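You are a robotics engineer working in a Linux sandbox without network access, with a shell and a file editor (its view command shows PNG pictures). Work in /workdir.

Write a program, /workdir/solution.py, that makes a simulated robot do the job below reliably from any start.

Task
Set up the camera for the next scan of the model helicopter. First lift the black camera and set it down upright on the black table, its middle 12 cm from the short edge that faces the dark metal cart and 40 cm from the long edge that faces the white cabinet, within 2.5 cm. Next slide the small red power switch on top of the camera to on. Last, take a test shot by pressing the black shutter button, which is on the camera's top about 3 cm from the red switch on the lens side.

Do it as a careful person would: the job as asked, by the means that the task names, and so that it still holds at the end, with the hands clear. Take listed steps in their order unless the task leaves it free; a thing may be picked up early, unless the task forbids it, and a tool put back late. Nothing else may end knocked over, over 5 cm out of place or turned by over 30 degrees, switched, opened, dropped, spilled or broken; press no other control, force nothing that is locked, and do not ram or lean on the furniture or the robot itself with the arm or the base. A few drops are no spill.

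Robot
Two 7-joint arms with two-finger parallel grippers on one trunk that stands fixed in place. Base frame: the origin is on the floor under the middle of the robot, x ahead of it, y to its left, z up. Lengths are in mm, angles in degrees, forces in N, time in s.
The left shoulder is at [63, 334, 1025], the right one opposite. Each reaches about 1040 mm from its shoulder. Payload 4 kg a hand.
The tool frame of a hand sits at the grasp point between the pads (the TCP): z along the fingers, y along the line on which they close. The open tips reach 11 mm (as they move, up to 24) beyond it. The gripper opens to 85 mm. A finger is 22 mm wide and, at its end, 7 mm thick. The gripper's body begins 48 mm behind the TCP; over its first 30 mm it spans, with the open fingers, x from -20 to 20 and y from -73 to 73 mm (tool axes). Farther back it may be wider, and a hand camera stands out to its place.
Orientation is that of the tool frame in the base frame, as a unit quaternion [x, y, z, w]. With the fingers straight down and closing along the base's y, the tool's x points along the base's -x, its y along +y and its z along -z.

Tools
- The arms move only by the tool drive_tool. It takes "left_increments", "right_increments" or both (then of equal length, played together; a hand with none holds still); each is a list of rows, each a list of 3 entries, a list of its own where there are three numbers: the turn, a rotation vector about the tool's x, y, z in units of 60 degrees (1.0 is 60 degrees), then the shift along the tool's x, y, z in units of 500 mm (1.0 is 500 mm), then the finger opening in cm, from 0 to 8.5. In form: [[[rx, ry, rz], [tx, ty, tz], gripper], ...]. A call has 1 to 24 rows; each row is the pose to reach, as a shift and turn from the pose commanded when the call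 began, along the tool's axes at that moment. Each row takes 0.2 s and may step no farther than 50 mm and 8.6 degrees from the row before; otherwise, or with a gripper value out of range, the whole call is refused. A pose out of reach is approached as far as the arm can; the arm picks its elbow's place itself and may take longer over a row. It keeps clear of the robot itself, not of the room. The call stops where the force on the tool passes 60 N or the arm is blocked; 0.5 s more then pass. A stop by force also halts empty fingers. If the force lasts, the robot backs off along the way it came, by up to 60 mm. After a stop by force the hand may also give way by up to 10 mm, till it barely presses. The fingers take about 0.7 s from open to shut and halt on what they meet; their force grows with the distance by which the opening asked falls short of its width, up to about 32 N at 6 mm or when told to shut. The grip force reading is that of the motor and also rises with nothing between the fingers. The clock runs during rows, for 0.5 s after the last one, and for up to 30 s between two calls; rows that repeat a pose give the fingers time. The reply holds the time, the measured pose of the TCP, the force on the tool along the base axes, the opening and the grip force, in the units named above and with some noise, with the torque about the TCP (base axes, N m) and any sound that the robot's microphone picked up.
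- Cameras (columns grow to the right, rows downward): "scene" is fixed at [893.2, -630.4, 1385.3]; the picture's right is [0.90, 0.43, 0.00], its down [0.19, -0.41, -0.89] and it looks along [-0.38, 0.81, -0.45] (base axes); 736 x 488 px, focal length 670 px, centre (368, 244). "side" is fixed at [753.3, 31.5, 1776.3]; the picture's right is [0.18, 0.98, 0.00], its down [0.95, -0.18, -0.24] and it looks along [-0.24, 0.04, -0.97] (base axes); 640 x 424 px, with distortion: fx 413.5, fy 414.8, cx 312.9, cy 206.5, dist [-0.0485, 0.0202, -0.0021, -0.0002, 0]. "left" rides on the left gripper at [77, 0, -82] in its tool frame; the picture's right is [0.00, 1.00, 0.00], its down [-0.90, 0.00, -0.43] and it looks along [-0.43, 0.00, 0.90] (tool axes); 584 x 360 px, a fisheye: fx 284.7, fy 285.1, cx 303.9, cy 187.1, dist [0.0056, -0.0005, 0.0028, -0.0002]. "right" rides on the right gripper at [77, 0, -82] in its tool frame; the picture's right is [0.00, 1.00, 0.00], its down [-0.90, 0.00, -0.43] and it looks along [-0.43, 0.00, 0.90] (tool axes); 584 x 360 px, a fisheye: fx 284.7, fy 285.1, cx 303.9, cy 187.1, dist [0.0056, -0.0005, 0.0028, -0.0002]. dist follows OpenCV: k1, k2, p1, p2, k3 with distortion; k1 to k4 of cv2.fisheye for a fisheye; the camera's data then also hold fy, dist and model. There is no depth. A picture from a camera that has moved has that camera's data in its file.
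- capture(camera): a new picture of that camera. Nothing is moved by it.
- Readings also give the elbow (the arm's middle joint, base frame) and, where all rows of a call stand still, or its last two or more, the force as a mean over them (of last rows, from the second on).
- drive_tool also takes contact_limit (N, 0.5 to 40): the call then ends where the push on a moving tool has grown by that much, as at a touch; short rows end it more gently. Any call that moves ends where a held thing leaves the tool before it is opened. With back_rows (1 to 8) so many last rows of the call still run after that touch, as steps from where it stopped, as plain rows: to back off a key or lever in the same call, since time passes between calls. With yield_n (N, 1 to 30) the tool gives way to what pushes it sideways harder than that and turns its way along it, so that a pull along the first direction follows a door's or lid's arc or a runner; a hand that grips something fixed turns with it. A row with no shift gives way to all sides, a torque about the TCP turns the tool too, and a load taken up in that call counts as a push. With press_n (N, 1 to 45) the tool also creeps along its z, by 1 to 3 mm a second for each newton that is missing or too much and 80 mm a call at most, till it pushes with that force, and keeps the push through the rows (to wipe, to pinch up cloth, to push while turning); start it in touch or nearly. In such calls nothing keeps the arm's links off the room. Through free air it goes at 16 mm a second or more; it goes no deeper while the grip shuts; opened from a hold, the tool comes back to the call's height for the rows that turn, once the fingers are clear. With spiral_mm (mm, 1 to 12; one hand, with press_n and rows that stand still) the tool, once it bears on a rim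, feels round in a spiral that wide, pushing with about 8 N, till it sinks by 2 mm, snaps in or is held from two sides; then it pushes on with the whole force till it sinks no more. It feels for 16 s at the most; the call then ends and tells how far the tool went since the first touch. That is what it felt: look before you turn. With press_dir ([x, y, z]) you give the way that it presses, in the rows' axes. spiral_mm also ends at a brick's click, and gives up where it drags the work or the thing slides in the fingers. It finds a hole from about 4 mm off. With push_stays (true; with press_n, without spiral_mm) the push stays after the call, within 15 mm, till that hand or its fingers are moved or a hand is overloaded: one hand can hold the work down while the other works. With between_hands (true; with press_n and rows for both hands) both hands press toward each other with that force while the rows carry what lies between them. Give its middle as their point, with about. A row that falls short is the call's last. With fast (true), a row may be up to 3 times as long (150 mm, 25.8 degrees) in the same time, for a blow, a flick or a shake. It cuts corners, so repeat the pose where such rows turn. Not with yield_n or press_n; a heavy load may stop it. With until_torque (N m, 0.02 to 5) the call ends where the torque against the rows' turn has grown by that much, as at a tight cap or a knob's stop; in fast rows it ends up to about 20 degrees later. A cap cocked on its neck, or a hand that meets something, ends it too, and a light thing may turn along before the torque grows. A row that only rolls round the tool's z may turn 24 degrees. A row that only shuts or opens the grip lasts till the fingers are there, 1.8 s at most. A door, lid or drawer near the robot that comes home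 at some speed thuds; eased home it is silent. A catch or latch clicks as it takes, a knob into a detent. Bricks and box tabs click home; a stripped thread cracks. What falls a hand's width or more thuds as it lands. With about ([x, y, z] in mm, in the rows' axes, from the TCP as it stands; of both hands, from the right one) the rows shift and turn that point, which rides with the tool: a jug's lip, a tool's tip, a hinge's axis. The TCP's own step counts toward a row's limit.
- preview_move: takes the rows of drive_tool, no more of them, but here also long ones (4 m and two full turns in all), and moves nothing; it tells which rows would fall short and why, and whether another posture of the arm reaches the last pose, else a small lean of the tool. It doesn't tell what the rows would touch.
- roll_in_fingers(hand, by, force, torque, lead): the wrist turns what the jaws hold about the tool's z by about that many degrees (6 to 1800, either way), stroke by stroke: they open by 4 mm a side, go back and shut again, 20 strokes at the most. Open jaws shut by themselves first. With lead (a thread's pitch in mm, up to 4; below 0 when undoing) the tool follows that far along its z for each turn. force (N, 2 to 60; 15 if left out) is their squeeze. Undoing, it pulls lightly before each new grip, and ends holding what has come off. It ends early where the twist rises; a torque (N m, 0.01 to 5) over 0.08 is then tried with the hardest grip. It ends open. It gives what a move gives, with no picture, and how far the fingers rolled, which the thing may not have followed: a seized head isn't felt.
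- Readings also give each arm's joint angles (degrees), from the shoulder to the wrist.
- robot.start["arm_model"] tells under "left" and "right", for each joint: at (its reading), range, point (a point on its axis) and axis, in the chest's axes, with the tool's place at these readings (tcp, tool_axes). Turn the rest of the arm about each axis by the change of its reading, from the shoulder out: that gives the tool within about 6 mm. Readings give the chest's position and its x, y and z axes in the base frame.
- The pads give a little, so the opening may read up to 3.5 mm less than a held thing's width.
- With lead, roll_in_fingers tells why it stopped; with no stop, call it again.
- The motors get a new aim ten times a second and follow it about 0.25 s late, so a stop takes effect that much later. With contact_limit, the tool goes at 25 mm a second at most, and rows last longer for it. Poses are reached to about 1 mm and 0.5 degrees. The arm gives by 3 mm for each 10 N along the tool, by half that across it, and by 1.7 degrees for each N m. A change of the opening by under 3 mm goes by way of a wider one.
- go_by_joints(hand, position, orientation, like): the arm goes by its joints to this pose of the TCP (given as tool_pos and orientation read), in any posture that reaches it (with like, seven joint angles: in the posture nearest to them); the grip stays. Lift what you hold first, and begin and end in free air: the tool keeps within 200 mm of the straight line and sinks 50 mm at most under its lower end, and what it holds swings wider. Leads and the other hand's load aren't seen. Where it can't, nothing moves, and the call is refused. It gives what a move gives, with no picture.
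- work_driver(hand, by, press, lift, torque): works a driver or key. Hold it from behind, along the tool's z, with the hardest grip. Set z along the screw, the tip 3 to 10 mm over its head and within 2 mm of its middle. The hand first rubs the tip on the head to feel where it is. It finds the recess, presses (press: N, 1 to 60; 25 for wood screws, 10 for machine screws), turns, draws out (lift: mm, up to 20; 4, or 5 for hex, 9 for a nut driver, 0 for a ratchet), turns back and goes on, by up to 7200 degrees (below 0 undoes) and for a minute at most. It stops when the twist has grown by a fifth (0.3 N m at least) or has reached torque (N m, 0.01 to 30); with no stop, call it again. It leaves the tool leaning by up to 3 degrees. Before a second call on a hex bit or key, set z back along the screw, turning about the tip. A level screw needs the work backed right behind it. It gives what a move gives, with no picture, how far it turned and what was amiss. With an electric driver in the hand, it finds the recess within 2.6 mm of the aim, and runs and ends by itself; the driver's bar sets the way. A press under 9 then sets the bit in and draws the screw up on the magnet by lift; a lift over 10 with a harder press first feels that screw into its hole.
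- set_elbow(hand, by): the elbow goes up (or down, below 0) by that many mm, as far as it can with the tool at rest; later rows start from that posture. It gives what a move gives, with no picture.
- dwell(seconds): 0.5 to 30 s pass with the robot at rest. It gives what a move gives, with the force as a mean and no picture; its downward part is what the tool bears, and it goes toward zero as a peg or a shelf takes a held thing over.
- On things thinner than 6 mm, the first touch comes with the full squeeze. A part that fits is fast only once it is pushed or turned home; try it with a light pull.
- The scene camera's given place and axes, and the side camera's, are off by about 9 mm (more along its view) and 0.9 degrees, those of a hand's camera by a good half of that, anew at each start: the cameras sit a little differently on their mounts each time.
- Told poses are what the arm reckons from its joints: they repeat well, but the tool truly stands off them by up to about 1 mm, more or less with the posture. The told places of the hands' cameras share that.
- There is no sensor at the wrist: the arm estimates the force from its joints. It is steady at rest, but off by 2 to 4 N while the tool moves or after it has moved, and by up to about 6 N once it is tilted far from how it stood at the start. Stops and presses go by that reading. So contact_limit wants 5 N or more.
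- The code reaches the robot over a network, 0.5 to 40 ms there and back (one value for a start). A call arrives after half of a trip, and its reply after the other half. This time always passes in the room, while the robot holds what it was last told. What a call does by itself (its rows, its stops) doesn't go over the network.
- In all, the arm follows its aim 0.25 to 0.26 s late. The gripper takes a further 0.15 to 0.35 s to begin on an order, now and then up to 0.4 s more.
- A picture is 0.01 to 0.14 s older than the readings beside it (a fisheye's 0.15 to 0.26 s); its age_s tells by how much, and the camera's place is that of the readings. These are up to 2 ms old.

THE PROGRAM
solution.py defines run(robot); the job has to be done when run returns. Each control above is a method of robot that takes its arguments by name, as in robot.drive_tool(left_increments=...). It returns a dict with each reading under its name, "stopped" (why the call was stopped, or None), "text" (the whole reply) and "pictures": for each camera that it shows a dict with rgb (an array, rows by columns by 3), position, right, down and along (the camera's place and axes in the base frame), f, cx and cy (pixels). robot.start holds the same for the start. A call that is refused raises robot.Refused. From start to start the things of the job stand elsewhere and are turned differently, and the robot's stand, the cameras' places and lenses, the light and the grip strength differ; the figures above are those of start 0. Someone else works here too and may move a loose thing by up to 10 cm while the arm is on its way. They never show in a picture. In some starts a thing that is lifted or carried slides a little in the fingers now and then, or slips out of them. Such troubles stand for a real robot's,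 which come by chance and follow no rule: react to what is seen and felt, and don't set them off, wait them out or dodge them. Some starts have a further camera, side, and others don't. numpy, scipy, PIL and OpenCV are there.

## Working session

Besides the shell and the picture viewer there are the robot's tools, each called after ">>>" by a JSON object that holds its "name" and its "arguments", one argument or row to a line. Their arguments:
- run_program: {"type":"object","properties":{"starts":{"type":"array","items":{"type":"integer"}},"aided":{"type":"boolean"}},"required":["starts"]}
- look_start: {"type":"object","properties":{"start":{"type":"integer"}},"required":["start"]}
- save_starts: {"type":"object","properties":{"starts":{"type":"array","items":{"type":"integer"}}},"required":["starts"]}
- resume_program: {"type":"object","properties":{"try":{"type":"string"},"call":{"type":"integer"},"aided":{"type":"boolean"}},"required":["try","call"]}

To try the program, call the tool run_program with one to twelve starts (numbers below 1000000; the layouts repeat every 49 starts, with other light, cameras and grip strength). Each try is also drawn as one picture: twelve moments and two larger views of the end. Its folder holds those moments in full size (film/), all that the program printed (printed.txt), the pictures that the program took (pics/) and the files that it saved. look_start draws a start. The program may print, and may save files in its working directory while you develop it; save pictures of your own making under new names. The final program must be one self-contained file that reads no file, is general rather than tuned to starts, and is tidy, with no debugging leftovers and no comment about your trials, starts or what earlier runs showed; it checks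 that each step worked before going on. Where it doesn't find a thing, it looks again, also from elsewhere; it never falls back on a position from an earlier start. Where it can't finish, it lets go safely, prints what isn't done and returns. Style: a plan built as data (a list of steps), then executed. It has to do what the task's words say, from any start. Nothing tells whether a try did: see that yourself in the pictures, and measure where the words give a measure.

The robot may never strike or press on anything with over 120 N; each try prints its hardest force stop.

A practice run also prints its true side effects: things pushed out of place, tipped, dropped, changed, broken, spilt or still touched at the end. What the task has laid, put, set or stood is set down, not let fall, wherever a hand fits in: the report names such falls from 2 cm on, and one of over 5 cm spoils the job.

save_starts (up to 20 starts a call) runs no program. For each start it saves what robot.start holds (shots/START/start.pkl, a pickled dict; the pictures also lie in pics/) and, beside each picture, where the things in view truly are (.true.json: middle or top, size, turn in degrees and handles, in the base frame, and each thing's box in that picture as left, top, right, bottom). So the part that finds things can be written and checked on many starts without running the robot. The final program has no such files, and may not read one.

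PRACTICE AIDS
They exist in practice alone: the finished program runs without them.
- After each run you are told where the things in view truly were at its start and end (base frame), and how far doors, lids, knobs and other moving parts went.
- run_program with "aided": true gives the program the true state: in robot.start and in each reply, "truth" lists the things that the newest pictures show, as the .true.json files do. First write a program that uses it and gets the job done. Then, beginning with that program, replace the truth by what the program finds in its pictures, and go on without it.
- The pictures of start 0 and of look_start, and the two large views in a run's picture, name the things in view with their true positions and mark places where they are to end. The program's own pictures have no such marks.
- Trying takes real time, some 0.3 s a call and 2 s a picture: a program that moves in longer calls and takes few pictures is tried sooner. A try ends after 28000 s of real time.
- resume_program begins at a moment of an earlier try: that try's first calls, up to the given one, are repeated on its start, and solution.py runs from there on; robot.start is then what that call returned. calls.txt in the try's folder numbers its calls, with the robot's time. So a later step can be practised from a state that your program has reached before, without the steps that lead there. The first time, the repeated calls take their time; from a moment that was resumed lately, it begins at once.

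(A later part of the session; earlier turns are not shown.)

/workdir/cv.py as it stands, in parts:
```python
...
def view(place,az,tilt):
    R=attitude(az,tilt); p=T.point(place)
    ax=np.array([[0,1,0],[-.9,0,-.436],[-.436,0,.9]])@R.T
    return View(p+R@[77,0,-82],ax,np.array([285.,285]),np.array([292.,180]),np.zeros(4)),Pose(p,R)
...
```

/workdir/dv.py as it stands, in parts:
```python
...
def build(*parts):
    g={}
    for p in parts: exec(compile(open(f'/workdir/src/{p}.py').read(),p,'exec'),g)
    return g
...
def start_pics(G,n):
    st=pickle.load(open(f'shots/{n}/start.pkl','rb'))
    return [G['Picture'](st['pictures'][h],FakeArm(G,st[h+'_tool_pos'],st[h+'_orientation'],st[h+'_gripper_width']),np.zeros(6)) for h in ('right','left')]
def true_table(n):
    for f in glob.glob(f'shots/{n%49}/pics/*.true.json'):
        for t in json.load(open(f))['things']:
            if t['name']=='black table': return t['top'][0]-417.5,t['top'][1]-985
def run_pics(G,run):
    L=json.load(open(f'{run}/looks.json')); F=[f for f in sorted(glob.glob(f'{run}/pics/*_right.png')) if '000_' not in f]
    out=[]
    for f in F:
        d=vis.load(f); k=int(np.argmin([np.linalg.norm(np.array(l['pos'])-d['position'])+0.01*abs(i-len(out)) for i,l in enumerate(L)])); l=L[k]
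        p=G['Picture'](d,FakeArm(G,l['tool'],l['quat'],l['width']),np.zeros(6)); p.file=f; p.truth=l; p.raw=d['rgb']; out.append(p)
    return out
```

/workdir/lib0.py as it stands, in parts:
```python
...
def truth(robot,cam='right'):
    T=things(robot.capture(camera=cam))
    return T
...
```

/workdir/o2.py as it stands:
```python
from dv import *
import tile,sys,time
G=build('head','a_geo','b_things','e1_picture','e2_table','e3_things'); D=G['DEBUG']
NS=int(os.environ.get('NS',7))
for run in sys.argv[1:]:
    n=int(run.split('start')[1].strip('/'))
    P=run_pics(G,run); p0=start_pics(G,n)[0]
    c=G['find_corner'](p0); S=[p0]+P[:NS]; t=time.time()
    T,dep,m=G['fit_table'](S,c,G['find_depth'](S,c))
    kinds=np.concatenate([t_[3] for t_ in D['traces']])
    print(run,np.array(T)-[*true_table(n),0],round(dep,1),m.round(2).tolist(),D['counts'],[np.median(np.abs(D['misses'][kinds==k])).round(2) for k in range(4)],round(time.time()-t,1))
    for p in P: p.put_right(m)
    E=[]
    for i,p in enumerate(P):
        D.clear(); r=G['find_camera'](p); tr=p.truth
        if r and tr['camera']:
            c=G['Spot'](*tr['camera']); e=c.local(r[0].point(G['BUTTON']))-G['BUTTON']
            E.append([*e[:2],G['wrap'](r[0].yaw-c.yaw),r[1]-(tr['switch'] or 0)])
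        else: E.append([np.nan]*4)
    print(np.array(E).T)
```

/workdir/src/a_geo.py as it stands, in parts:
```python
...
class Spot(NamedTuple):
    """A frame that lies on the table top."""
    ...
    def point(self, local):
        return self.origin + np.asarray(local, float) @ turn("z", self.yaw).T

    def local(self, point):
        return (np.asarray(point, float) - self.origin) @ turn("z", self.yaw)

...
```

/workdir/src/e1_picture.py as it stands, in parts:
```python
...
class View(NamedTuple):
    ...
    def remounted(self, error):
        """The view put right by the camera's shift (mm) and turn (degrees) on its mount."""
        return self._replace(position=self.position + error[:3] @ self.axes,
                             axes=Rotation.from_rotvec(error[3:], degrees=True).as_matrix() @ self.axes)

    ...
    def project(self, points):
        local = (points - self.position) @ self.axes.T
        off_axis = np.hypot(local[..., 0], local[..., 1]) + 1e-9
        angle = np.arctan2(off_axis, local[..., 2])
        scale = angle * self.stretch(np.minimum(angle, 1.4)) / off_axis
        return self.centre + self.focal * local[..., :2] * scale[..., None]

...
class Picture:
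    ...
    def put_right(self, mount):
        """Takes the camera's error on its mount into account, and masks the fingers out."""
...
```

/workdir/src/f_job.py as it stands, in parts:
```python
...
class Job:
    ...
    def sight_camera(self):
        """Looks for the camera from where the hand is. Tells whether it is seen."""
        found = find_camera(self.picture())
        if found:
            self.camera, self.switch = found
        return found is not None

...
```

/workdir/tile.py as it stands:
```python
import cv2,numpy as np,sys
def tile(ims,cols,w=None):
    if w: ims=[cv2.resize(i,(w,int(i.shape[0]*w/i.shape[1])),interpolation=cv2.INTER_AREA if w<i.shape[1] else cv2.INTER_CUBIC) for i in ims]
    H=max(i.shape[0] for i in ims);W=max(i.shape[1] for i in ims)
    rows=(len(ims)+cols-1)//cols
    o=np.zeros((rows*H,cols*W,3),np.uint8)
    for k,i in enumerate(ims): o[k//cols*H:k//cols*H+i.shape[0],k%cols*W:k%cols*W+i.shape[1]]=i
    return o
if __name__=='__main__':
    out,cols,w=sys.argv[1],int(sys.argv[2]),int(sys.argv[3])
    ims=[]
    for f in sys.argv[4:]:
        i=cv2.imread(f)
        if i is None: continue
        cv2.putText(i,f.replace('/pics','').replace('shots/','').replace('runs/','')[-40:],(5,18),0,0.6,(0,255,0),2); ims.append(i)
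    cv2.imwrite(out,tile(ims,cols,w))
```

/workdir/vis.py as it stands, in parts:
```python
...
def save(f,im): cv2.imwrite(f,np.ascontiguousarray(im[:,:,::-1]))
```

>>> {"name": "run_program", "arguments": {
  "starts": [0,5,8,10,13,26],
  "aided": true
}}

```text
start 0: the program ran to its end; ended at 142 s after 114 calls; force stops 0; side effects: none; picture: runs/015_start0/film.png
truly, at the start (base frame, mm): camera middle [659.0, 47.0, 804.0], turned 72.0 degrees; black table top [818.0, 885.0, 750.0], turned -90.0 degrees; camera power switch middle [602.0, 42.0, 843.0], slid to 0.0 (shut 0.0, open 10.0); shutter button middle [636.0, 32.0, 839.0], slid to -0.0 (shut 0.0, open 2.0); battery lid middle [617.0, 5.0, 827.0], turned to -0.0 degrees (shut 0.0, open 110.0); battery lid latch middle [616.0, -19.0, 806.0], slid to 0.0 (shut 0.0, open 14.0); lens flap middle [735.0, 37.0, 900.0], turned to 170.0 degrees (shut 0.0, open 170.0); mode dial middle [636.0, 111.0, 844.0], turned to 0.0 degrees (shut 0.0, open 120.0)
truly, at the end (base frame, mm): camera middle [833.0, 17.0, 804.0], turned 62.0 degrees; black table top [818.0, 885.0, 750.0], turned -90.0 degrees; camera power switch middle [784.0, 17.0, 843.0], slid to 10.0 (shut 0.0, open 10.0); shutter button middle [808.0, 6.0, 839.0], slid to -0.0 (shut 0.0, open 2.0); lens flap middle [906.0, -5.0, 899.0], turned to 169.9 degrees (shut 0.0, open 170.0); battery lid middle [784.0, -17.0, 827.0], turned to -0.0 degrees (shut 0.0, open 110.0); mode dial middle [821.0, 84.0, 844.0], turned to 0.0 degrees (shut 0.0, open 120.0); battery lid latch middle [780.0, -40.0, 806.0], slid to 0.0 (shut 0.0, open 14.0); zoom ring middle [861.0, 18.0, 800.0], turned to 0.0 degrees (shut 0.0,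 open 70.0); upper rotor middle [845.0, 335.0, 944.0], turned to 0.0 degrees (shut 0.0, open 360.0); lower rotor middle [841.0, 337.0, 913.0], turned to -0.0 degrees (shut 0.0, open 360.0); model helicopter middle [835.0, 340.0, 886.0], turned -78.0 degrees; rotor switch middle [860.0, 350.0, 885.0], slid to 0.0 (shut 0.0, open 12.0)
truly, parts that move: camera power switch slides from 0 (shut) to 10 (open) mm: 0 at the start, 0 to 10 on the way, 10 at the end; shutter button slides from 0 (shut) to 2 (open) mm: -0 at the start, -0 to 1.5 on the way, -0 at the end; battery lid turns from 0 (shut) to 110 (open) degrees: -0 at the start, -0 to -0 on the way, -0 at the end; battery lid latch slides from 0 (shut) to 14 (open) mm: 0 at the start, 0 to 0 on the way, 0 at the end; lens flap turns from 0 (shut) to 170 (open) degrees: 170 at the start, 169.9 to 170 on the way, 169.9 at the end; mode dial turns from 0 (shut) to 120 (open) degrees: 0 at the start, 0 to 0 on the way, 0 at the end; zoom ring turns from 0 (shut) to 70 (open) degrees: 0 at the start, 0 to 0 on the way, 0 at the end; upper rotor turns from 0 (shut) to 360 (open) degrees: 0 at the start, 0 to 0 on the way, 0 at the end
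Done: move the left arm out of the way.
Done: find the table.
Done: measure the table's edges.
Done: find the helicopter and its rotor blade.
MOVE from [257.1 145.4] -18 ((1, 78), array([430.9, 116. ]), -27, 10, 35)
Done: lift the camera and set it down at its place.
Done: slide the power switch to on.
Done: press the shutter button.
Done: clear the hand and check the result.

start 5: the program ran to its end; ended at 138 s after 115 calls; force stops 0; side effects: none; picture: runs/015_start5/film.png
truly, at the start (base frame, mm): camera middle [475.0, 54.0, 804.0], turned 107.0 degrees; black table top [817.0, 885.0, 750.0], turned -90.0 degrees; camera power switch middle [431.0, 17.0, 843.0], slid to 0.0 (shut 0.0, open 10.0); shutter button middle [465.0, 29.0, 839.0], slid to -0.0 (shut 0.0, open 2.0); lens flap middle [543.0, 89.0, 900.0], turned to 170.0 degrees (shut 0.0, open 170.0); mode dial middle [420.0, 93.0, 844.0], turned to 0.0 degrees (shut 0.0, open 120.0); battery lid middle [464.0, -4.0, 827.0], turned to -0.0 degrees (shut 0.0, open 110.0); battery lid latch middle [477.0, -25.0, 806.0], slid to 0.0 (shut 0.0, open 14.0); zoom ring middle [495.0, 74.0, 800.0], turned to 0.0 degrees (shut 0.0, open 70.0)
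truly, at the end (base frame, mm): camera middle [829.0, 18.0, 804.0], turned 63.0 degrees; black table top [817.0, 885.0, 750.0], turned -90.0 degrees; camera power switch middle [781.0, 17.0, 843.0], slid to 10.0 (shut 0.0, open 10.0); shutter button middle [804.0, 7.0, 839.0], slid to -0.0 (shut 0.0, open 2.0); lens flap middle [903.0, -4.0, 900.0], turned to 170.0 degrees (shut 0.0, open 170.0); battery lid middle [781.0, -16.0, 827.0], turned to -0.0 degrees (shut 0.0, open 110.0); mode dial middle [817.0, 84.0, 844.0], turned to 0.0 degrees (shut 0.0, open 120.0); battery lid latch middle [777.0, -40.0, 806.0], slid to 0.0 (shut 0.0, open 14.0); zoom ring middle [858.0, 19.0, 800.0], turned to 0.0 degrees (shut 0.0, open 70.0); upper rotor middle [845.0, 335.0, 944.0], turned to 0.0 degrees (shut 0.0, open 360.0); lower rotor middle [841.0, 337.0, 913.0], turned to -0.0 degrees (shut 0.0, open 360.0); tape strip middle [529.0, 475.0, 750.0], turned -90.0 degrees; model helicopter middle [835.0, 340.0, 886.0], turned -78.0 degrees; rotor switch middle [860.0, 350.0, 885.0], slid to 0.0 (shut 0.0, open 12.0); large rock middle [637.0, 458.0, 800.0], turned -110.0 degrees; tape strip middle [613.0, 567.0, 750.0], turned 0.0 degrees
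truly, parts that move: camera power switch slides from 0 (shut) to 10 (open) mm: 0 at the start, 0 to 10 on the way, 10 at the end; shutter button slides from 0 (shut) to 2 (open) mm: -0 at the start, -0 to 1.3 on the way, -0 at the end; lens flap turns from 0 (shut) to 170 (open) degrees: 170 at the start, 169.9 to 170 on the way, 170 at the end; mode dial turns from 0 (shut) to 120 (open) degrees: 0 at the start, 0 to 0 on the way, 0 at the end; battery lid turns from 0 (shut) to 110 (open) degrees: -0 at the start, -0 to -0 on the way, -0 at the end; battery lid latch slides from 0 (shut) to 14 (open) mm: 0 at the start, 0 to 0 on the way, 0 at the end; zoom ring turns from 0 (shut) to 70 (open) degrees: 0 at the start, 0 to 0 on the way, 0 at the end; upper rotor turns from 0 (shut) to 360 (open) degrees: 0 at the start, 0 to 0 on the way, 0 at the end
Done: move the left arm out of the way.
Done: find the table.
Done: measure the table's edges.
Done: find the helicopter and its rotor blade.
MOVE from [ 74.  152.7] 17 ((1, 78), array([428.4, 116. ]), -27, 16, 35)
Done: lift the camera and set it down at its place.
Done: slide the power switch to on.
Done: press the shutter button.
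Done: clear the hand and check the result.

start 8: the program ran to its end; ended at 150 s after 120 calls; force stops 0; side effects: none; picture: runs/015_start8/film.png
truly, at the start (base frame, mm): camera middle [753.0, -41.0, 804.0], turned -11.0 degrees; black table top [867.0, 885.0, 750.0], turned -90.0 degrees; camera power switch middle [742.0, 15.0, 843.0], slid to 0.0 (shut 0.0, open 10.0); shutter button middle [736.0, -20.0, 839.0], slid to -0.0 (shut 0.0, open 2.0); battery lid middle [708.0, -4.0, 827.0], turned to -0.0 degrees (shut 0.0, open 110.0); battery lid latch middle [684.0, -6.0, 806.0], slid to 0.0 (shut 0.0, open 14.0)
truly, at the end (base frame, mm): camera middle [877.0, 18.0, 804.0], turned 48.0 degrees; black table top [867.0, 885.0, 750.0], turned -90.0 degrees; camera power switch middle [829.0, 30.0, 843.0], slid to 10.0 (shut 0.0, open 10.0); shutter button middle [850.0, 14.0, 839.0], slid to -0.0 (shut 0.0, open 2.0); lens flap middle [942.0, -21.0, 899.0], turned to 169.9 degrees (shut 0.0, open 170.0); battery lid middle [821.0, -3.0, 827.0], turned to -0.0 degrees (shut 0.0, open 110.0); mode dial middle [882.0, 86.0, 844.0], turned to 0.0 degrees (shut 0.0, open 120.0); battery lid latch middle [811.0, -24.0, 806.0], slid to 0.0 (shut 0.0, open 14.0); zoom ring middle [905.0, 12.0, 800.0], turned to 0.0 degrees (shut 0.0, open 70.0); upper rotor middle [895.0, 335.0, 944.0], turned to 0.0 degrees (shut 0.0, open 360.0); lower rotor middle [891.0, 337.0, 913.0], turned to -0.0 degrees (shut 0.0, open 360.0); model helicopter middle [885.0, 340.0, 886.0], turned -78.0 degrees; rotor switch middle [910.0, 350.0, 885.0], slid to 0.0 (shut 0.0, open 12.0); tape strip middle [579.0, 475.0, 750.0], turned -90.0 degrees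; large rock middle [687.0, 458.0, 800.0], turned -110.0 degrees; tape strip middle [663.0, 567.0, 750.0], turned 0.0 degrees
truly, parts that move: camera power switch slides from 0 (shut) to 10 (open) mm: 0 at the start, 0 to 10 on the way, 10 at the end; shutter button slides from 0 (shut) to 2 (open) mm: -0 at the start, -0 to 1.5 on the way, -0 at the end; battery lid turns from 0 (shut) to 110 (open) degrees: -0 at the start, -0 to -0 on the way, -0 at the end; battery lid latch slides from 0 (shut) to 14 (open) mm: 0 at the start, 0 to 0 on the way, 0 at the end; lens flap turns from 0 (shut) to 170 (open) degrees: 170 at the start, 169.9 to 170 on the way, 169.9 at the end; zoom ring turns from 0 (shut) to 70 (open) degrees: 0 at the start, 0 to 0 on the way, 0 at the end; mode dial turns from 0 (shut) to 120 (open) degrees: 0 at the start, 0 to 0 on the way, 0 at the end; upper rotor turns from 0 (shut) to 360 (open) degrees: 0 at the start, 0 to 0 on the way, 0 at the end
Done: move the left arm out of the way.
Done: find the table.
Done: measure the table's edges.
Done: find the helicopter and its rotor blade.
MOVE from [301.6  58.1] -102 ((1, 78), array([424.8, 116. ]), -41, 11, 18)
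Done: lift the camera and set it down at its place.
Done: slide the power switch to on.
Done: press the shutter button.
Done: clear the hand and check the result.

start 10: the program ran to its end; ended at 251 s after 184 calls; force stops 0; side effects: none; picture: runs/015_start10/film.png
truly, at the start (base frame, mm): camera middle [689.0, 8.0, 804.0], turned -116.0 degrees; black table top [868.0, 885.0, 750.0], turned -90.0 degrees; camera power switch middle [747.0, 5.0, 843.0], slid to 0.0 (shut 0.0, open 10.0); shutter button middle [714.0, 20.0, 839.0], slid to -0.0 (shut 0.0, open 2.0); lens flap middle [615.0, 28.0, 900.0], turned to 170.0 degrees (shut 0.0, open 170.0); mode dial middle [703.0, -58.0, 844.0], turned to 0.0 degrees (shut 0.0, open 120.0); zoom ring middle [661.0, 6.0, 800.0], turned to 0.0 degrees (shut 0.0, open 70.0)
truly, at the end (base frame, mm): camera middle [882.0, 17.0, 804.0], turned 55.0 degrees; black table top [868.0, 885.0, 750.0], turned -90.0 degrees; camera power switch middle [834.0, 23.0, 843.0], slid to 10.0 (shut 0.0, open 10.0); shutter button middle [856.0, 9.0, 839.0], slid to -0.0 (shut 0.0, open 2.0); lens flap middle [952.0, -15.0, 899.0], turned to 169.7 degrees (shut 0.0, open 170.0); battery lid middle [830.0, -11.0, 827.0], turned to -0.0 degrees (shut 0.0, open 110.0); mode dial middle [879.0, 84.0, 844.0], turned to 0.0 degrees (shut 0.0, open 120.0); battery lid latch middle [822.0, -34.0, 806.0], slid to 0.0 (shut 0.0, open 14.0); zoom ring middle [911.0, 14.0, 800.0], turned to 0.0 degrees (shut 0.0, open 70.0); upper rotor middle [895.0, 335.0, 944.0], turned to 0.0 degrees (shut 0.0, open 360.0); lower rotor middle [891.0, 337.0, 913.0], turned to -0.0 degrees (shut 0.0, open 360.0);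 model helicopter middle [885.0, 340.0, 886.0], turned -78.0 degrees; rotor switch middle [910.0, 350.0, 885.0], slid to 0.0 (shut 0.0, open 12.0)
truly, parts that move: camera power switch slides from 0 (shut) to 10 (open) mm: 0 at the start, 0 to 10 on the way, 10 at the end; shutter button slides from 0 (shut) to 2 (open) mm: -0 at the start, -0 to 1.5 on the way, -0 at the end; lens flap turns from 0 (shut) to 170 (open) degrees: 170 at the start, 169.7 to 170 on the way, 169.7 at the end; mode dial turns from 0 (shut) to 120 (open) degrees: 0 at the start, 0 to 0 on the way, 0 at the end; zoom ring turns from 0 (shut) to 70 (open) degrees: 0 at the start, 0 to 0 on the way, 0 at the end; battery lid turns from 0 (shut) to 110 (open) degrees: -0 at the start, -0 to -0 on the way, -0 at the end; battery lid latch slides from 0 (shut) to 14 (open) mm: 0 at the start, 0 to 0 on the way, 0 at the end; upper rotor turns from 0 (shut) to 360 (open) degrees: 0 at the start, 0 to 0 on the way, 0 at the end
Done: move the left arm out of the way.
Done: find the table.
Done: measure the table's edges.
Done: find the helicopter and its rotor blade.
MOVE from [238.9 107.6] 154 ((-1, 60), array([150.,  72.]), 154, 5, 35)
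MOVE from [151.6  72.3] 155 ((1, 0), array([110.,  72.]), -35, 14, 35)
MOVE from [110.1  72. ] -35 ((1, 78), array([431.9, 116. ]), -34, 14, 35)
Done: lift the camera and set it down at its place.
Done: slide the power switch to on.
Done: press the shutter button.
Done: clear the hand and check the result.

start 13: the program ran to its end; ended at 233 s after 170 calls; force stops 0; side effects: none; picture: runs/015_start13/film.png
truly, at the start (base frame, mm): camera middle [685.0, 39.0, 804.0], turned 159.0 degrees; black table top [867.0, 885.0, 750.0], turned -90.0 degrees; camera power switch middle [687.0, -18.0, 843.0], slid to 0.0 (shut 0.0, open 10.0); shutter button middle [698.0, 16.0, 839.0], slid to -0.0 (shut 0.0, open 2.0); mode dial middle [620.0, 20.0, 844.0], turned to 0.0 degrees (shut 0.0, open 120.0); battery lid middle [724.0, -5.0, 827.0], turned to -0.0 degrees (shut 0.0, open 110.0)
truly, at the end (base frame, mm): camera middle [878.0, 18.0, 804.0], turned 55.0 degrees; black table top [867.0, 885.0, 750.0], turned -90.0 degrees; camera power switch middle [830.0, 24.0, 843.0], slid to 10.0 (shut 0.0, open 10.0); shutter button middle [852.0, 10.0, 839.0], slid to -0.0 (shut 0.0, open 2.0); lens flap middle [951.0, -16.0, 899.0], turned to 164.7 degrees (shut 0.0, open 170.0); battery lid middle [826.0, -10.0, 827.0], turned to -0.0 degrees (shut 0.0, open 110.0); mode dial middle [875.0, 85.0, 844.0], turned to 0.0 degrees (shut 0.0, open 120.0); battery lid latch middle [818.0, -33.0, 806.0], slid to 0.0 (shut 0.0, open 14.0); zoom ring middle [907.0, 15.0, 800.0], turned to 0.3 degrees (shut 0.0, open 70.0); upper rotor middle [895.0, 335.0, 944.0], turned to 0.0 degrees (shut 0.0, open 360.0); lower rotor middle [891.0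, 337.0, 913.0], turned to -0.0 degrees (shut 0.0, open 360.0); model helicopter middle [885.0, 340.0, 886.0], turned -78.0 degrees; rotor switch middle [910.0, 350.0, 885.0], slid to 0.0 (shut 0.0, open 12.0)
truly, parts that move: camera power switch slides from 0 (shut) to 10 (open) mm: 0 at the start, 0 to 10 on the way, 10 at the end; shutter button slides from 0 (shut) to 2 (open) mm: -0 at the start, -0 to 1.5 on the way, -0 at the end; mode dial turns from 0 (shut) to 120 (open) degrees: 0 at the start, 0 to 0 on the way, 0 at the end; battery lid turns from 0 (shut) to 110 (open) degrees: -0 at the start, -0 to 0.5 on the way, -0 at the end; lens flap turns from 0 (shut) to 170 (open) degrees: 170 at the start, 164.7 to 170 on the way, 164.7 at the end; zoom ring turns from 0 (shut) to 70 (open) degrees: 0 at the start, 0 to 0.3 on the way, 0.3 at the end; battery lid latch slides from 0 (shut) to 14 (open) mm: 0 at the start, 0 to 0 on the way, 0 at the end; upper rotor turns from 0 (shut) to 360 (open) degrees: 0 at the start, 0 to 0 on the way, 0 at the end
Done: move the left arm out of the way.
Done: find the table.
Done: measure the table's edges.
Done: find the helicopter and its rotor blade.
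MOVE from [233.5 138.2] 70 ((-1, 45), array([150.,  72.]), 70, 5, 35)
The camera slipped out of the fingers.
MOVE from [185.4  98.9] 57 ((1, 0), array([110.,  72.]), -35, 9, 35)
MOVE from [109.1  72.4] -35 ((1, 78), array([427.7, 116. ]), -34, 13, 18)
Done: lift the camera and set it down at its place.
Done: slide the power switch to on.
Done: press the shutter button.
Done: clear the hand and check the result.

start 26: the program ran to its end; ended at 167 s after 126 calls; force stops 0; side effects: none; picture: runs/015_start26/film.png
truly, at the start (base frame, mm): camera middle [555.0, 54.0, 804.0], turned -29.0 degrees; black table top [868.0, 935.0, 750.0], turned -90.0 degrees; camera power switch middle [561.0, 111.0, 843.0], slid to 0.0 (shut 0.0, open 10.0); shutter button middle [545.0, 79.0, 839.0], slid to -0.0 (shut 0.0, open 2.0); lens flap middle [531.0, -19.0, 900.0], turned to 170.0 degrees (shut 0.0, open 170.0); battery lid middle [523.0, 103.0, 827.0], turned to -0.0 degrees (shut 0.0, open 110.0); zoom ring middle [555.0, 25.0, 800.0], turned to 0.0 degrees (shut 0.0, open 70.0); battery lid latch middle [499.0, 108.0, 806.0], slid to 0.0 (shut 0.0, open 14.0); mode dial middle [622.0, 64.0, 844.0], turned to 0.0 degrees (shut 0.0, open 120.0)
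truly, at the end (base frame, mm): camera middle [881.0, 67.0, 804.0], turned 49.0 degrees; black table top [868.0, 935.0, 750.0], turned -90.0 degrees; camera power switch middle [834.0, 79.0, 843.0], slid to 10.0 (shut 0.0, open 10.0); shutter button middle [854.0, 63.0, 839.0], slid to -0.0 (shut 0.0, open 2.0); lens flap middle [947.0, 28.0, 899.0], turned to 169.8 degrees (shut 0.0, open 170.0); battery lid middle [826.0, 46.0, 827.0], turned to -0.0 degrees (shut 0.0, open 110.0); mode dial middle [886.0, 135.0, 844.0], turned to 0.0 degrees (shut 0.0, open 120.0); battery lid latch middle [816.0, 24.0, 806.0], slid to 0.0 (shut 0.0, open 14.0); zoom ring middle [909.0, 61.0, 800.0], turned to 0.0 degrees (shut 0.0, open 70.0); upper rotor middle [895.0, 385.0, 944.0], turned to 0.0 degrees (shut 0.0, open 360.0); lower rotor middle [891.0, 387.0, 913.0], turned to -0.0 degrees (shut 0.0, open 360.0); model helicopter middle [885.0, 390.0, 886.0], turned -78.0 degrees; rotor switch middle [910.0, 400.0, 885.0], slid to 0.0 (shut 0.0, open 12.0)
truly, parts that move: camera power switch slides from 0 (shut) to 10 (open) mm: 0 at the start, 0 to 10 on the way, 10 at the end; shutter button slides from 0 (shut) to 2 (open) mm: -0 at the start, -0 to 1.5 on the way, -0 at the end; lens flap turns from 0 (shut) to 170 (open) degrees: 170 at the start, 169.8 to 170 on the way, 169.8 at the end; battery lid turns from 0 (shut) to 110 (open) degrees: -0 at the start, -0 to -0 on the way, -0 at the end; zoom ring turns from 0 (shut) to 70 (open) degrees: 0 at the start, 0 to 0 on the way, 0 at the end; battery lid latch slides from 0 (shut) to 14 (open) mm: 0 at the start, 0 to 0 on the way, 0 at the end; mode dial turns from 0 (shut) to 120 (open) degrees: 0 at the start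, 0 to 0 on the way, 0 at the end; upper rotor turns from 0 (shut) to 360 (open) degrees: 0 at the start, 0 to 0 on the way, 0 at the end
Done: move the left arm out of the way.
Done: find the table.
Done: measure the table's edges.
Done: find the helicopter and its rotor blade.
MOVE from [103.9 103.3] -120 ((1, 78), array([429.3, 116. ]), -41, 17, 18)
Done: lift the camera and set it down at its place.
Done: slide the power switch to on.
Done: press the shutter button.
Done: clear the hand and check the result.
```

```bash
cd /workdir; for s in 0 5 8 10 13 26; do echo == $s; grep -E "SURVEY|heard|sight.*False" runs/015_start$s/log.txt | sed -E 's/ q \[[^]]*\]//' | cut -c1-260; done; NS=6 python3 o2.py runs/015_start* | cut -c1-200
```

```text
== 0
SURVEY True [402.6 -98.6  -0.1] 833.9 [ -3.5  -4.8 -11.    0.   -0.3   0.1] [240 120 219 110] 0.9018227 [315.3 191.5 161.5 384.4 333.  162.  408.  451.1  22.  438.1 489.6 140. ] [63.9 63.9 -0.1 -0.1]
t106.0 glide True [764.4   5.2 860.8] err [ 0.2 -0.3 -0.2] F [-1.1  0.4 -1.1] w 0.0  ['heard: click']
t129.1 glide True [800.1 -12.9 858.2] err [-0.3 -0.1  3.7] F [-3.3 -1.   3.7] w 0.0  ['heard: click']
== 5
SURVEY True [400.5 -99.2   0.1] 831.4 [-6.2  1.4 -0.8 -0.3 -0.5 -0.3] [179 119 200 118] 0.88393945 [318.3 194.5 161.5 387.4 336.  162.  406.  452.6  22.  441.1 492.6 140. ] [64.1 64.1  0.1  0.1]
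t102.1 glide True [759.6   5.1 861.1] err [ 0.2 -0.5  0.1] F [-1.1  0.1  2.1] w 0.0  ['heard: click']
t125.5 glide False [795.9 -11.9 858.6] err [ 0.1 -0.2  4.1] F [0.7 0.5 3.9] w 0.0  ['heard: click', "stopped in row 16 (right hand): the force on the tool changed by as much as was asked; the commanded pose now lies on the row's line, as far along as the tool 
== 8
SURVEY True [449.6 -99.4   0.1] 827.8 [ -0.    4.8 -12.9  -0.2   0.3  -0.2] [228 108 209 108] 0.9064254 [315.9 191.2 161.5 387.4 331.5 162.  406.  449.8  22.  443.  487.2 140. ] [63.1 63.1  0.1  0.1]
sight 9 False [ 751.9  -41.5 -100.5] -0.1 score 0.45 ERR 
t111.6 glide True [807.3  19.5 861.2] err [-0.   0.2  0.2] F [-2.9 -1.3 -0.7] w 0.0  ['heard: click']
t136.6 glide True [835.   -3.  856.9] err [ 0.  -0.1  2.4] F [-3.2 -0.7  5.2] w 0.0  ['heard: click']
== 10
SURVEY True [450.8 -98.1  -0. ] 834.9 [-0.3  2.6  3.3  0.4 -0.4 -0.3] [218 122 197 114] 0.91354716 [318.3 194.5 161.5 387.4 336.  162.  408.  454.6  22.  441.1 492.6 140. ] [64. 64. -0. -0.]
sight 16 False [560.9 -26.2 -34.7] -0.0 score 0 ERR 
t214.4 glide True [812.6  14.7 860.9] err [-0.1 -0.1 -0.1] F [-0.4  0.3  1.7] w 0.0  ['heard: click']
t237.9 glide True [845.3  -6.8 858.6] err [-0.2 -0.3  4.1] F [-3.7 -0.8  3.5] w 0.0  ['heard: click']
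== 13
SURVEY True [449.6 -98.7   0. ] 830.7 [-2.1  0.1  8.1  0.3  0.3 -0.3] [228 120 195  94] 0.9229143 [315.9 191.2 161.5 387.4 331.5 162.  406.  449.8  22.  443.  487.2 140. ] [63. 63.  0.  0.]
sight 16 False [558.7 -26.3 -34.8] 0.3 score 0 ERR 
t194.9 glide True [807.5  14.  860.8] err [-0.  -0.2 -0.2] F [-1.4  1.1 -2.1] w 0.0  ['heard: click']
t219.6 glide True [839.5  -8.  857.7] err [ 0.4 -0.6  3.2] F [-1.1  1.4  3.1] w 0.0  ['heard: click']
== 26
SURVEY True [450.1 -49.   -0. ] 832.3 [-1.5  3.   3.2  0.2  0.1 -0.2] [212 108 192 109] 0.91076255 [318.3 194.5 161.5 387.4 336.  162.  408.  452.6  22.  441.1 492.6 140. ] [64. 64. -0. -0.]
t124.4 glide True [811.7  72.9 861.4] err [0.4 1.  0.4] F [ 2.9 -1.7 -1.8] w 0.0  ['heard: click']
t150.9 glide True [840.9  46.9 858.2] err [0.3 0.  3.7] F [ 1.2 -1.9  3.1] w 0.0  ['heard: click']
runs/015_start0 [ 2.6  1.3 -0.1] 832.2 [-2.79, -4.36, -10.17, 0.01, -0.24, 0.06] [196 121 175  73] [np.float64(0.2), np.float64(0.09), np.float64(0.2), np.float64(0.88)] 1.2
[[ 0.6  2.5  2.2  nan  2.6  2.4  1.8  1.7  1.8  2.1  2.   1.6  2.1  2.   2.3  1.7  1.7  1.7  2.2  2.3  1.4]
 [-2.3  0.5  0.9  nan -0.8 -0.5 -0.5 -0.6  0.2 -0.  -0.7 -0.4  1.4  0.6  0.6  0.2  0.7  0.4  0.1  0.3  0.7]
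 [-1.1  0.9  0.5  nan -0.1  0.5  0.3  0.1  0.6  0.7  0.8  0.4  1.2  0.8  1.2  0.3  0.6  0.   1.2  0.5  0.5]
 [-1.  -0.4 -0.5  nan  0.3 -0.7 -0.3 -0.  -0.5 -0.4 -0.2 -0.2 -1.2 -0.8 -1.1 -0.3 -0.3 -0.2 -0.6 -0.5 -0.2]]
runs/015_start10 [ 0.4  1.9 -0. ] 834.6 [-0.24, 2.49, 3.42, 0.44, -0.39, -0.26] [172 122 167 108] [np.float64(0.07), np.float64(0.1), np.float64(0.16), np.float64(0.6)] 0.8
[[ nan  0.4  0.3  0.9  nan  0.1  0.   0.1  0.4  0.3  0.2  0.  -0.5 -0.6 -0.5 -0.5  nan  0.2  0.6  0.7 -0.5  0.3 -0.2 -0.4 -0.  -0.  -0.  -0.  -0.6]
 [ nan -0.6 -0.8 -0.8  nan -1.3 -1.4 -1.4 -0.9 -1.1 -1.1 -0.8 -0.3 -0.1 -0.3  1.   nan  1.   1.5  1.6  1.3  1.5  1.6  1.4  2.   1.7  2.3  1.9  1.7]
 [ nan -0.9 -0.4  0.8  nan  0.1 -0.3 -0.1  0.   0.   0.1  0.2  0.2 -0.1 -0.2 -0.1  nan  0.2  0.8  0.6  0.4  1.1  0.6  0.1  0.9  0.7  0.5  0.6  0.5]
 [ nan  0.5 -0.2 -0.8  nan -0.2  1.2  1.  -0.1 -0.2  0.3  0.  -0.3  0.1  0.2 -0.   nan -0.2 -0.5 -0.4 -0.3 -1.  -0.6 -0.3 -0.6 -0.5 -0.5 -0.5 -0.3]]
runs/015_start13 [ 0.2  1.3 -0. ] 830.5 [-2.2, 0.35, 8.21, 0.29, 0.24, -0.34] [181 120 166 114] [np.float64(0.08), np.float64(0.11), np.float64(0.08), np.float64(0.89)] 1.5
[[ nan -0.1 -0.2 -0.1  nan -0.4 -0.1  0.   0.1 -0.3  0.1 -0.9 -1.3 -0.9 -1.  -1.5  nan -1.6 -0.9 -1.4 -1.3 -1.  -1.2 -1.2 -1.2 -1.1 -1.5 -0.9 -1.6]
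 [ nan  1.7  1.3  1.7  nan  1.2  1.4  1.4  1.2  1.5  1.1  1.4  1.6  1.4  1.2 -0.3  nan -0.6 -0.1 -0.3 -0.5 -0.3 -0.7 -1.2 -0.2 -0.5 -1.1 -1.  -0.4]
 [ nan  0.5  0.2  0.2  nan  1.1  0.9  0.9  0.6 -0.  -0.1  0.3 -0.5 -0.  -0.3 -0.1  nan  0.3  1.3  0.8  0.8  1.3  1.   0.6  0.5  0.6  0.3  0.7  0.5]
 [ nan -0.3 -0.4 -0.6  nan -0.3 -0.3 -0.3 -0.1  0.2  0.9 -0.2  0.4  0.5  0.6  0.3  nan -0.2 -0.5 -0.3 -0.4 -0.8 -0.7 -0.1 -0.4 -0.4 -0.1 -0.2 -0.2]]
runs/015_start26 [-0.3  1.3 -0.1] 831.8 [-1.87, 3.41, 3.73, 0.13, 0.05, -0.21] [166 107 163  96] [np.float64(0.1), np.float64(0.09), np.float64(0.08), np.float64(1.05)] 1.0
[[ 1.6 -0.2 -0.3  nan -0.4 -0.2 -0.4 -0.5  0.3  0.5  1.  -0.3 -0.7 -0.5 -0.6 -0.3 -0.3 -0.5 -0.3 -0.4 -0.4 -0.8]
 [-0.5 -0.3  0.   nan -0.5 -0.4 -0.6 -0.7 -0.2 -0.2 -0.5  0.1  0.1  0.2  0.2 -0.4 -0.3  0.2  0.3 -0.5 -0.1 -0.5]
 [ 2.5 -0.1  0.   nan  0.4 -0.3 -1.2 -1.4  0.3  0.3  1.   0.4  0.8  0.5  0.3  0.8  0.9  0.8  0.7  0.6  0.5  0.2]
 [ 1.7 -0.5 -0.3  nan -0.8 -1.3  0.6  1.5 -0.5 -0.6 -0.7 -0.3 -0.6 -0.5 -0.3 -0.7 -0.3 -0.4 -0.3 -0.4 -0.2 -0.1]]
runs/015_start5 [1.3 0.9 0.1] 831.1 [-6.43, 1.27, -0.54, -0.32, -0.54, -0.25] [146 118 173 123] [np.float64(0.23), np.float64(0.15), np.float64(0.19), np.float64(0.71)] 1.4
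[[-1.5  nan  nan  nan  nan  0.3 -0.6 -0.4  0.3  0.2  0.2 -0.3 -0.1  0.   0.4  0.3 -0.2  0.   0.1  0.3 -0.3]
 [-0.4  nan  nan  nan  nan  0.   0.2  0.2 -0.   0.2 -0.5  0.   0.8  1.   0.5  0.8  0.8  0.7  0.5  0.6  0.7]
 [ 1.5  nan  nan  nan  nan  2.1  0.   0.3  0.5  0.6  1.2  1.   0.7  1.5  1.3  1.   1.   1.2  1.2  1.5  0.7]
 [-1.4  nan  nan  nan  nan  1.4  0.1 -0.  -0.8 -0.7 -0.7 -0.4 -1.3 -1.6 -1.5 -0.9 -0.4 -0.6 -0.6 -0.5 -0.4]]
runs/015_start8 [0.4 0.7 0. ] 826.7 [0.12, 4.94, -12.32, -0.22, 0.36, -0.2] [185 107 172 107] [np.float64(0.11), np.float64(0.09), np.float64(0.11), np.float64(0.88)] 1.0
[[ nan  1.2  1.2  0.4  nan  0.8  0.7  0.7  1.4  nan  1.6  0.9 -0.8 -0.4 -0.4 -0.4 -0.8 -1.1 -0.1 -0.3 -0.1 -0.1 -0.5]
 [ nan -3.  -2.3 -1.2  nan -1.9 -2.2 -2.3 -1.6  nan -2.6 -1.8 -2.5 -2.1 -2.1 -2.8 -2.1 -2.5 -1.6 -1.8 -2.  -2.  -1.2]
 [ nan  0.9  0.7  0.2  nan -0.6  0.2  0.2  1.2  nan  1.2  1.6  1.   0.6  0.8  0.2  0.5  0.3  1.3  0.5  0.5  0.7  0.6]
 [ nan -0.3 -0.1 -0.2  nan  0.1 -0.7 -0.8 -0.   nan  0.3 -0.1 -0.1 -0.4 -0.5 -0.2 -0.2  0.2 -0.3 -0.1 -0.2 -0.2 -0.2]]
```

```bash
cd /workdir; grep -n -B12 -A6 "left the tool" runs/015_start13/log.txt | cut -c1-230; grep -n -B8 -A3 "left the tool" runs/014_start16/log.txt | cut -c1-230
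```

```text
16-t41.8 reach True [ 726.6 -102.4 1053.2] err [ 0.4 -0.   0.4] F [-1.1  0.2 -2.1] w 76.4 q [-24.  40. -52.  96. -67.   1. 106.] dq 2 
17-t43.7 reach True [ 747.8  -56.5 1149. ] err [ 0.2 -0.5 -0.1] F [-2.4  1.6 -1.5] w 76.4 q [ -4.  31. -44.  89. -81. -24.  95.] dq 4 
18-t45.7 reach True [ 718.9  -14.5 1073.6] err [ 0.1 -0.4 -0.1] F [-1.5  2.2  0.1] w 76.4 q [ 14.  38. -41.  82. -93. -50.  85.] dq 1 
19-t47.7 reach True [ 613.8   23.3 1000.4] err [-0.5  0.3  0.4] F [-0.3  0.3  0.6] w 76.4 q [  32.   44.  -35.   75. -107.  -75.   75.] dq 1 
20-sight 8 True [683.4  39.4  69.9] -0.2 score 1.09 ERR [0.1 1.1 0.7]
21-t49.9 reach True [614.4  22.7 960.4] err [ 0.1 -0.3 -0.7] F [-2.2  0.8 -0.1] w 76.4 q [  33.   47.  -34.   78. -105.  -72.   70.] dq 1 
22-sight 9 True [683.3  39.3  69.3] 0.2 score 1.08 ERR [-0.3  1.4  0.1]
23-t52.2 reach True [614.4  22.9 921.8] err [ 0.1 -0.1 -0.4] F [-1.5 -0.2  1. ] w 76.4 q [  34.   49.  -32.   80. -102.  -69.   66.] dq 1 
24-sight 10 True [683.9  39.5  69.2] 0.9 score 1.1 ERR [ 0.   0.9 -0.1]
25-t56.9 glide True [654.5   8.7 861.4] err [ 0.1 -0.3 -0.7] F [-0.6  0.9  1.6] w 76.4 q [ 32.  56. -29.  78. -98. -65.  63.]  
26-t58.5 glide True [653.6   9.2 862.6] err  F [0.2 1.1 0.9] w 56.0 q [ 32.  56. -29.  78. -98. -65.  64.]  
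27-t61.0 glide True [654.8   8.9 895.8] err [ 0.4 -0.1 -1.3] F [-0.9  1.3 -9.5] w 56.0 q [  31.   53.  -31.   76. -101.  -67.   68.]  
28:t63.0 reach False [627.  -12.8 898.8] err [0.7 0.7 1.7] F [-1.6  0.8 -0.1] w 0.0 q [ 29.  49. -32.  86. -99. -65.  62.] dq 1 ['stopped (right hand): the held thing left the tool; the commanded pose is now the measured one']
29-t65.5 glide True [626.7 -12.6 898. ] err  F [-1.9  1.   0.1] w 76.4 q [ 29.  50. -32.  86. -99. -65.  62.]  
30-t67.0 glide True [586.3   1.3 958.6] err [-0.4 -0.3  0.5] F [-1.7  0.2  0.3] w 76.4 q [  31.   43.  -35.   86. -104.  -71.   65.]  
31-sight 11 True [635.    0.2  57.5] -0.3 score 1.14 ERR [-1.   1.3  0.4]
32-t69.2 reach True [ 586.9    1.5 1000.3] err [ 0.2 -0.1  0.3] F [-1.1  1.1 -0.4] w 76.4 q [  30.   41.  -38.   83. -107.  -74.   71.] dq 9 
33-MOVE from [185.4  98.9] 57 ((1, 0), array([110.,  72.]), -35, 9, 35)
34-t74.1 reach True [ 693.8  185.6 1230.3] err [ 0.2 -0.6 -0.4] F [-0.9  0.9 -1.7] w 76.4 q [ 29.  36. -32.  72. -76. -33.  81.] dq 1 
61-sight True [550.  -27.5 -34.8] 0.0
62-t111.8 reach True [486.8 -50.5 911.6] err [-0.1 -0.4  0.3] F [-2.1  0.3  1.8] w 76.8 q [-33.  61. -71. 136. -14. -34.  74.] dq 3 
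63-sight True [550.  -27.5 -34.8] 0.0
64-t116.3 glide True [516.1  -6.9 858.7] err [-0.4  0.5 -1. ] F [-3.1  0.   1.8] w 76.8 q [-23.  70. -64. 130. -10. -40.  75.]  
65-t118.1 glide True [516.4  -7.4 858.4] err  F [-2.2  1.9  1.3] w 56.0 q [-23.  70. -64. 130. -10. -40.  75.]  
66-t119.4 glide True [516.9  -7.3 878.5] err [0.4 0.1 0.8] F [-5.  -0.8 -8.8] w 56.0 q [-24.  67. -66. 129. -13. -37.  75.]  
67-t120.4 reach True [516.1  -7.6 877.2] err [-0.4  0.3 -0.5] F [-3.8  0.3 -8.1] w 56.0 q [-23.  65. -64. 130. -10. -37.  70.] dq 2 
68-t121.8 reach True [553.1  -9.  877.7] err [-0.2  0.4  0. ] F [-4.7  0.7 -9.2] w 56.0 q [-25.  65. -63. 122.  -8. -26.  71.] dq 3 
69:t123.8 reach False [590.7 -11.2 879.1] err [ 0.5 -0.3  1.4] F [-3.5  0.1  1.1] w 0.0 q [-26.  66. -62. 113.  -6. -15.  72.] dq 5 ['stopped (right hand): the held thing left the tool; the commanded pose is now the measured one']
70-t125.3 glide True [590.3 -10.8 878.8] err  F [-4.1 -0.6  0.4] w 76.5 q [-26.  66. -62. 113.  -6. -15.  72.]  
71-t126.8 glide True [564.1 -56.  930.4] err [-0.2 -0.   0.1] F [-2.   0.  -0.4] w 76.5 q [-35.  59. -67. 119.  -6. -10.  70.]  
72-sight True [599.4 -17.8 -30.8] 0.0
```

```bash
cd /workdir; cat > o7.py <<'E'
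from dv import *
import sys,time
from scipy.optimize import least_squares
G=build('head','a_geo','b_things','e1_picture','e2_table','e3_things'); D=G['DEBUG']; Spot=G['Spot']
runs=sorted(glob.glob('runs/015_start*'))+['runs/014_start1','runs/014_start16']
for run in runs:
    n=int(run.split('start')[1]); P=run_pics(G,run); p0=start_pics(G,n)[0]
    c=G['find_corner'](p0); T,dep,m=G['fit_table'](P,c,G['find_depth'](P[:7],c)); tr=D['traces']
    kinds=np.concatenate([t[3] for t in tr])
    def miss(v):
        G['PAD_CORNER']=np.array([11,v[13],v[14]]); G['PAD_FACE']=np.array([v[15],v[16]])
        out=[]
        for p,(f,px,nr,_) in zip(P,tr):
            V=p.told.remounted(v[4:10]); V=V._replace(focal=V.focal*(1+v[10]/100),centre=V.centre+v[11:13])
            out.append(((V.project(G['outline'](p,Spot(*v[:3]),v[3])[0][f])-px)*nr).sum(1))
        return np.concatenate(out)
    for intr in (1e3,1e-1):
        v0=np.r_[T,dep,m,0,0,0,1.2,-37.5,35,6.35]
        r=least_squares(lambda v: np.r_[miss(v),v[10:13]*intr],v0,loss='soft_l1',f_scale=0.3,max_nfev=30); v=r.x; ms=miss(v)
        print(run[5:],(v[:3]-[*true_table(n),0]).round(1),v[3].round(1),v[4:10].round(2).tolist(),'intr',v[10:13].round(2).tolist(),'pad',v[13:].round(2).tolist(),[float(np.median(np.abs(ms[kinds==k])).round(2)) for k in range(4)])
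    G['PAD_CORNER']=np.array([11,1.2,-37.5]); G['PAD_FACE']=np.array([35,6.35])
E
python3 o7.py
```

```text
015_start0 [ 1.4  0.9 -0.1] 835.1 [-4.0, -4.15, -11.32, -0.0, -0.33, 0.1] intr [-0.0, -0.0, 0.0] pad [1.48, -38.38, 34.79, 5.23] [0.15, 0.18, 0.14, 0.34]
015_start0 [ 2.2  1.  -0.1] 834.5 [-4.15, -5.13, -8.85, 0.09, 0.33, 0.09] intr [-0.32, -3.51, -0.05] pad [1.4, -36.3, 34.63, 5.23] [0.15, 0.14, 0.13, 0.34]
015_start10 [ 0.7  2.1 -0. ] 833.3 [-0.82, 2.29, 4.05, 0.44, -0.42, -0.25] intr [0.0, -0.0, -0.0] pad [1.77, -36.69, 34.68, 5.26] [0.1, 0.25, 0.19, 0.36]
015_start10 [ 0.7  2.1 -0. ] 832.9 [-0.91, 1.92, 3.67, 0.22, 0.37, -0.25] intr [0.06, -4.0, -1.21] pad [2.01, -36.48, 34.89, 5.29] [0.09, 0.19, 0.18, 0.33]
015_start13 [ 0.3  1.4 -0. ] 831.2 [-1.74, 0.74, 8.55, 0.19, 0.29, -0.33] intr [-0.0, 0.0, -0.0] pad [1.4, -37.97, 34.43, 5.19] [0.15, 0.14, 0.13, 0.55]
015_start13 [ 0.4  1.5 -0. ] 831.4 [-1.74, 0.44, 9.65, 0.14, 0.0, -0.32] intr [-0.17, 1.4, -0.35] pad [1.3, -37.15, 34.33, 5.17] [0.15, 0.13, 0.11, 0.55]
015_start26 [-0.1  1.2 -0. ] 832.2 [-1.66, 3.25, 3.82, 0.12, 0.04, -0.22] intr [-0.0, -0.0, -0.0] pad [1.64, -37.77, 34.55, 5.26] [0.16, 0.1, 0.13, 0.47]
015_start26 [-0.1  1.1 -0. ] 832.0 [-1.71, 2.69, 5.02, 0.05, 0.42, -0.21] intr [-0.2, -1.94, -0.66] pad [1.63, -36.71, 34.49, 5.26] [0.14, 0.08, 0.13, 0.47]
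015_start5 [ 0.5  0.7 -0. ] 834.1 [-6.11, 2.4, -1.34, -0.42, -0.55, -0.4] intr [-0.0, -0.0, -0.0] pad [1.51, -38.95, 34.54, 5.28] [0.15, 0.14, 0.19, 0.41]
015_start5 [ 0.6  0.8 -0. ] 834.1 [-6.13, 2.03, -0.42, -0.42, -0.43, -0.39] intr [-0.14, -0.68, -0.19] pad [1.48, -38.17, 34.47, 5.27] [0.15, 0.14, 0.2, 0.41]
015_start8 [ 0.2  1.  -0. ] 829.6 [0.3, 5.46, -13.1, -0.4, 0.34, -0.27] intr [-0.0, -0.0, -0.0] pad [1.55, -38.06, 34.55, 5.29] [0.26, 0.28, 0.11, 0.4]
015_start8 [ 0.  1. -0.] 829.9 [0.32, 4.73, -11.36, -0.47, 0.4, -0.26] intr [-0.3, -0.21, -0.7] pad [1.51, -36.62, 34.44, 5.28] [0.26, 0.25, 0.1, 0.4]
014_start1 [ 0.9  1.2 -0.1] 834.9 [0.18, -0.63, -3.05, 0.08, 0.24, -0.14] intr [-0.0, -0.0, 0.0] pad [1.91, -37.11, 34.75, 5.25] [0.12, 0.16, 0.18, 0.37]
014_start1 [ 1.   1.2 -0.1] 834.9 [0.12, -1.18, -1.38, 0.07, 0.59, -0.12] intr [-0.27, -1.76, -0.37] pad [1.81, -35.87, 34.61, 5.24] [0.11, 0.12, 0.17, 0.4]
014_start16 [-0.5 -0.3 -0.1] 832.1 [4.41, -1.33, -8.73, -0.0, 0.16, 0.03] intr [-0.0, -0.0, -0.0] pad [1.39, -39.46, 34.5, 5.25] [0.21, 0.13, 0.08, 0.38]
014_start16 [-0.2 -0.2 -0. ] 832.0 [4.32, -1.77, -7.48, -0.01, 0.54, 0.06] intr [-0.19, -1.95, -0.23] pad [1.32, -38.48, 34.4, 5.25] [0.2, 0.12, 0.07, 0.39]
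```

```bash
cd /workdir; sed -i 's/^PAD_CORNER, PAD_FACE = .*/PAD_CORNER, PAD_FACE = np.array([11.0, 1.55, -37.6]), np.array([34.6, 5.25])/' src/e2_table.py; cat > o8.py <<'E'
from dv import *
import sys,time
G=build('head','a_geo','b_things','e1_picture','e2_table','e3_things'); D=G['DEBUG']; Spot=G['Spot']
runs=sys.argv[1:] or sorted(glob.glob('runs/015_start*'))+['runs/014_start1','runs/014_start16']
data=[(r,run_pics(G,r)) for r in runs]
for x,z in ((11,-37.6),(11,-38.4),(10.4,-37.6),(11.6,-37.6)):
  G['PAD_CORNER']=np.array([x,1.55,z]); A=[]
  for run,P in data:
    n=int(run.split('start')[1]); p0=start_pics(G,n)[0]
    for p in P: p.put_right(np.zeros(6))
    c=G['find_corner'](p0); S=P[:7] if '014' in run else P[1:7]; T,dep,m=G['fit_table'](S,c,G['find_depth'](S,c)); E=[]
    for p in P[-8:-1]:
        p.put_right(m); r=G['find_camera'](p)
        if r: cc=Spot(*p.truth['camera']); E.append(np.r_[(cc.local(r[0].point(G['BUTTON']))-G['BUTTON'])[:2],G['wrap'](r[0].yaw-cc.yaw)])
    A.append(np.r_[np.median(E,0),dep])
  A=np.array(A); print(x,z,'mean',A.mean(0),'sd',A.std(0).round(2).tolist()); print(A.T)
E
python3 o8.py
```

```text
11 -37.6 mean [ -0.   -0.1   0.7 831.4] sd [0.67, 1.13, 0.26, 2.6]
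[[  1.4  -0.4  -0.9  -0.1   0.3  -0.2   0.1  -0.6]
 [  0.4   1.5  -0.8  -0.1   0.2  -2.1   1.2  -1.1]
 [  0.6   0.6   0.7   0.7   1.4   0.6   0.5   0.8]
 [833.9 835.  830.2 831.7 830.7 827.3 834.  828.3]]
11 -38.4 mean [ -0.   -0.5   0.7 832.5] sd [0.68, 1.12, 0.23, 2.59]
[[  1.4  -0.5  -0.9  -0.1   0.3  -0.2   0.2  -0.6]
 [ -0.    1.   -1.2  -0.6  -0.2  -2.5   0.8  -1.6]
 [  0.6   0.7   0.6   0.8   1.2   0.6   0.6   0.4]
 [834.8 836.1 831.3 832.8 831.7 828.4 835.1 829.5]]
10.4 -37.6 mean [ -0.   -0.6   0.6 831.4] sd [0.69, 1.18, 0.29, 2.61]
[[  1.5  -0.4  -0.9  -0.2   0.3  -0.2   0.2  -0.6]
 [ -0.1   1.   -1.4  -0.7  -0.4  -2.7   0.8  -1.6]
 [  0.5   0.7   0.7   0.7   1.3   0.4   0.5   0.3]
 [833.8 834.8 830.1 831.7 830.6 827.2 834.5 828.8]]
11.6 -37.6 mean [ -0.    0.3   0.8 831.1] sd [0.74, 1.05, 0.22, 2.45]
[[  1.7  -0.4  -0.8  -0.1   0.3  -0.2   0.1  -0.6]
 [  0.6   1.9  -0.2   0.4   0.7  -1.5   1.5  -0.7]
 [  0.6   0.7   0.7   0.8   1.2   0.8   0.4   0.9]
 [832.  835.2 830.3 831.7 830.8 827.5 833.5 827.8]]
```

```bash
cd /workdir; python3 - <<'E'
from dv import *
import tile
G=build('head','a_geo','b_things','e1_picture')
ims=[]
for r,i in (('8',9),('10',16),('13',16),('5',2),('5',3),('0',3)):
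    p=run_pics(G,f'runs/015_start{r}')[i]; im=p.raw.copy(); c=p.truth['camera']
    if c:
        for L in (G['SHOE'],G['SWITCH_OFF']): cv2.circle(im,p.view.project(G['Spot'](*c).point(L)).astype(int).tolist(),18,(0,255,0),1)
    ims.append(im)
vis.save('v/a.png',tile.tile(ims,3))
E
```

```text
(no output)
```

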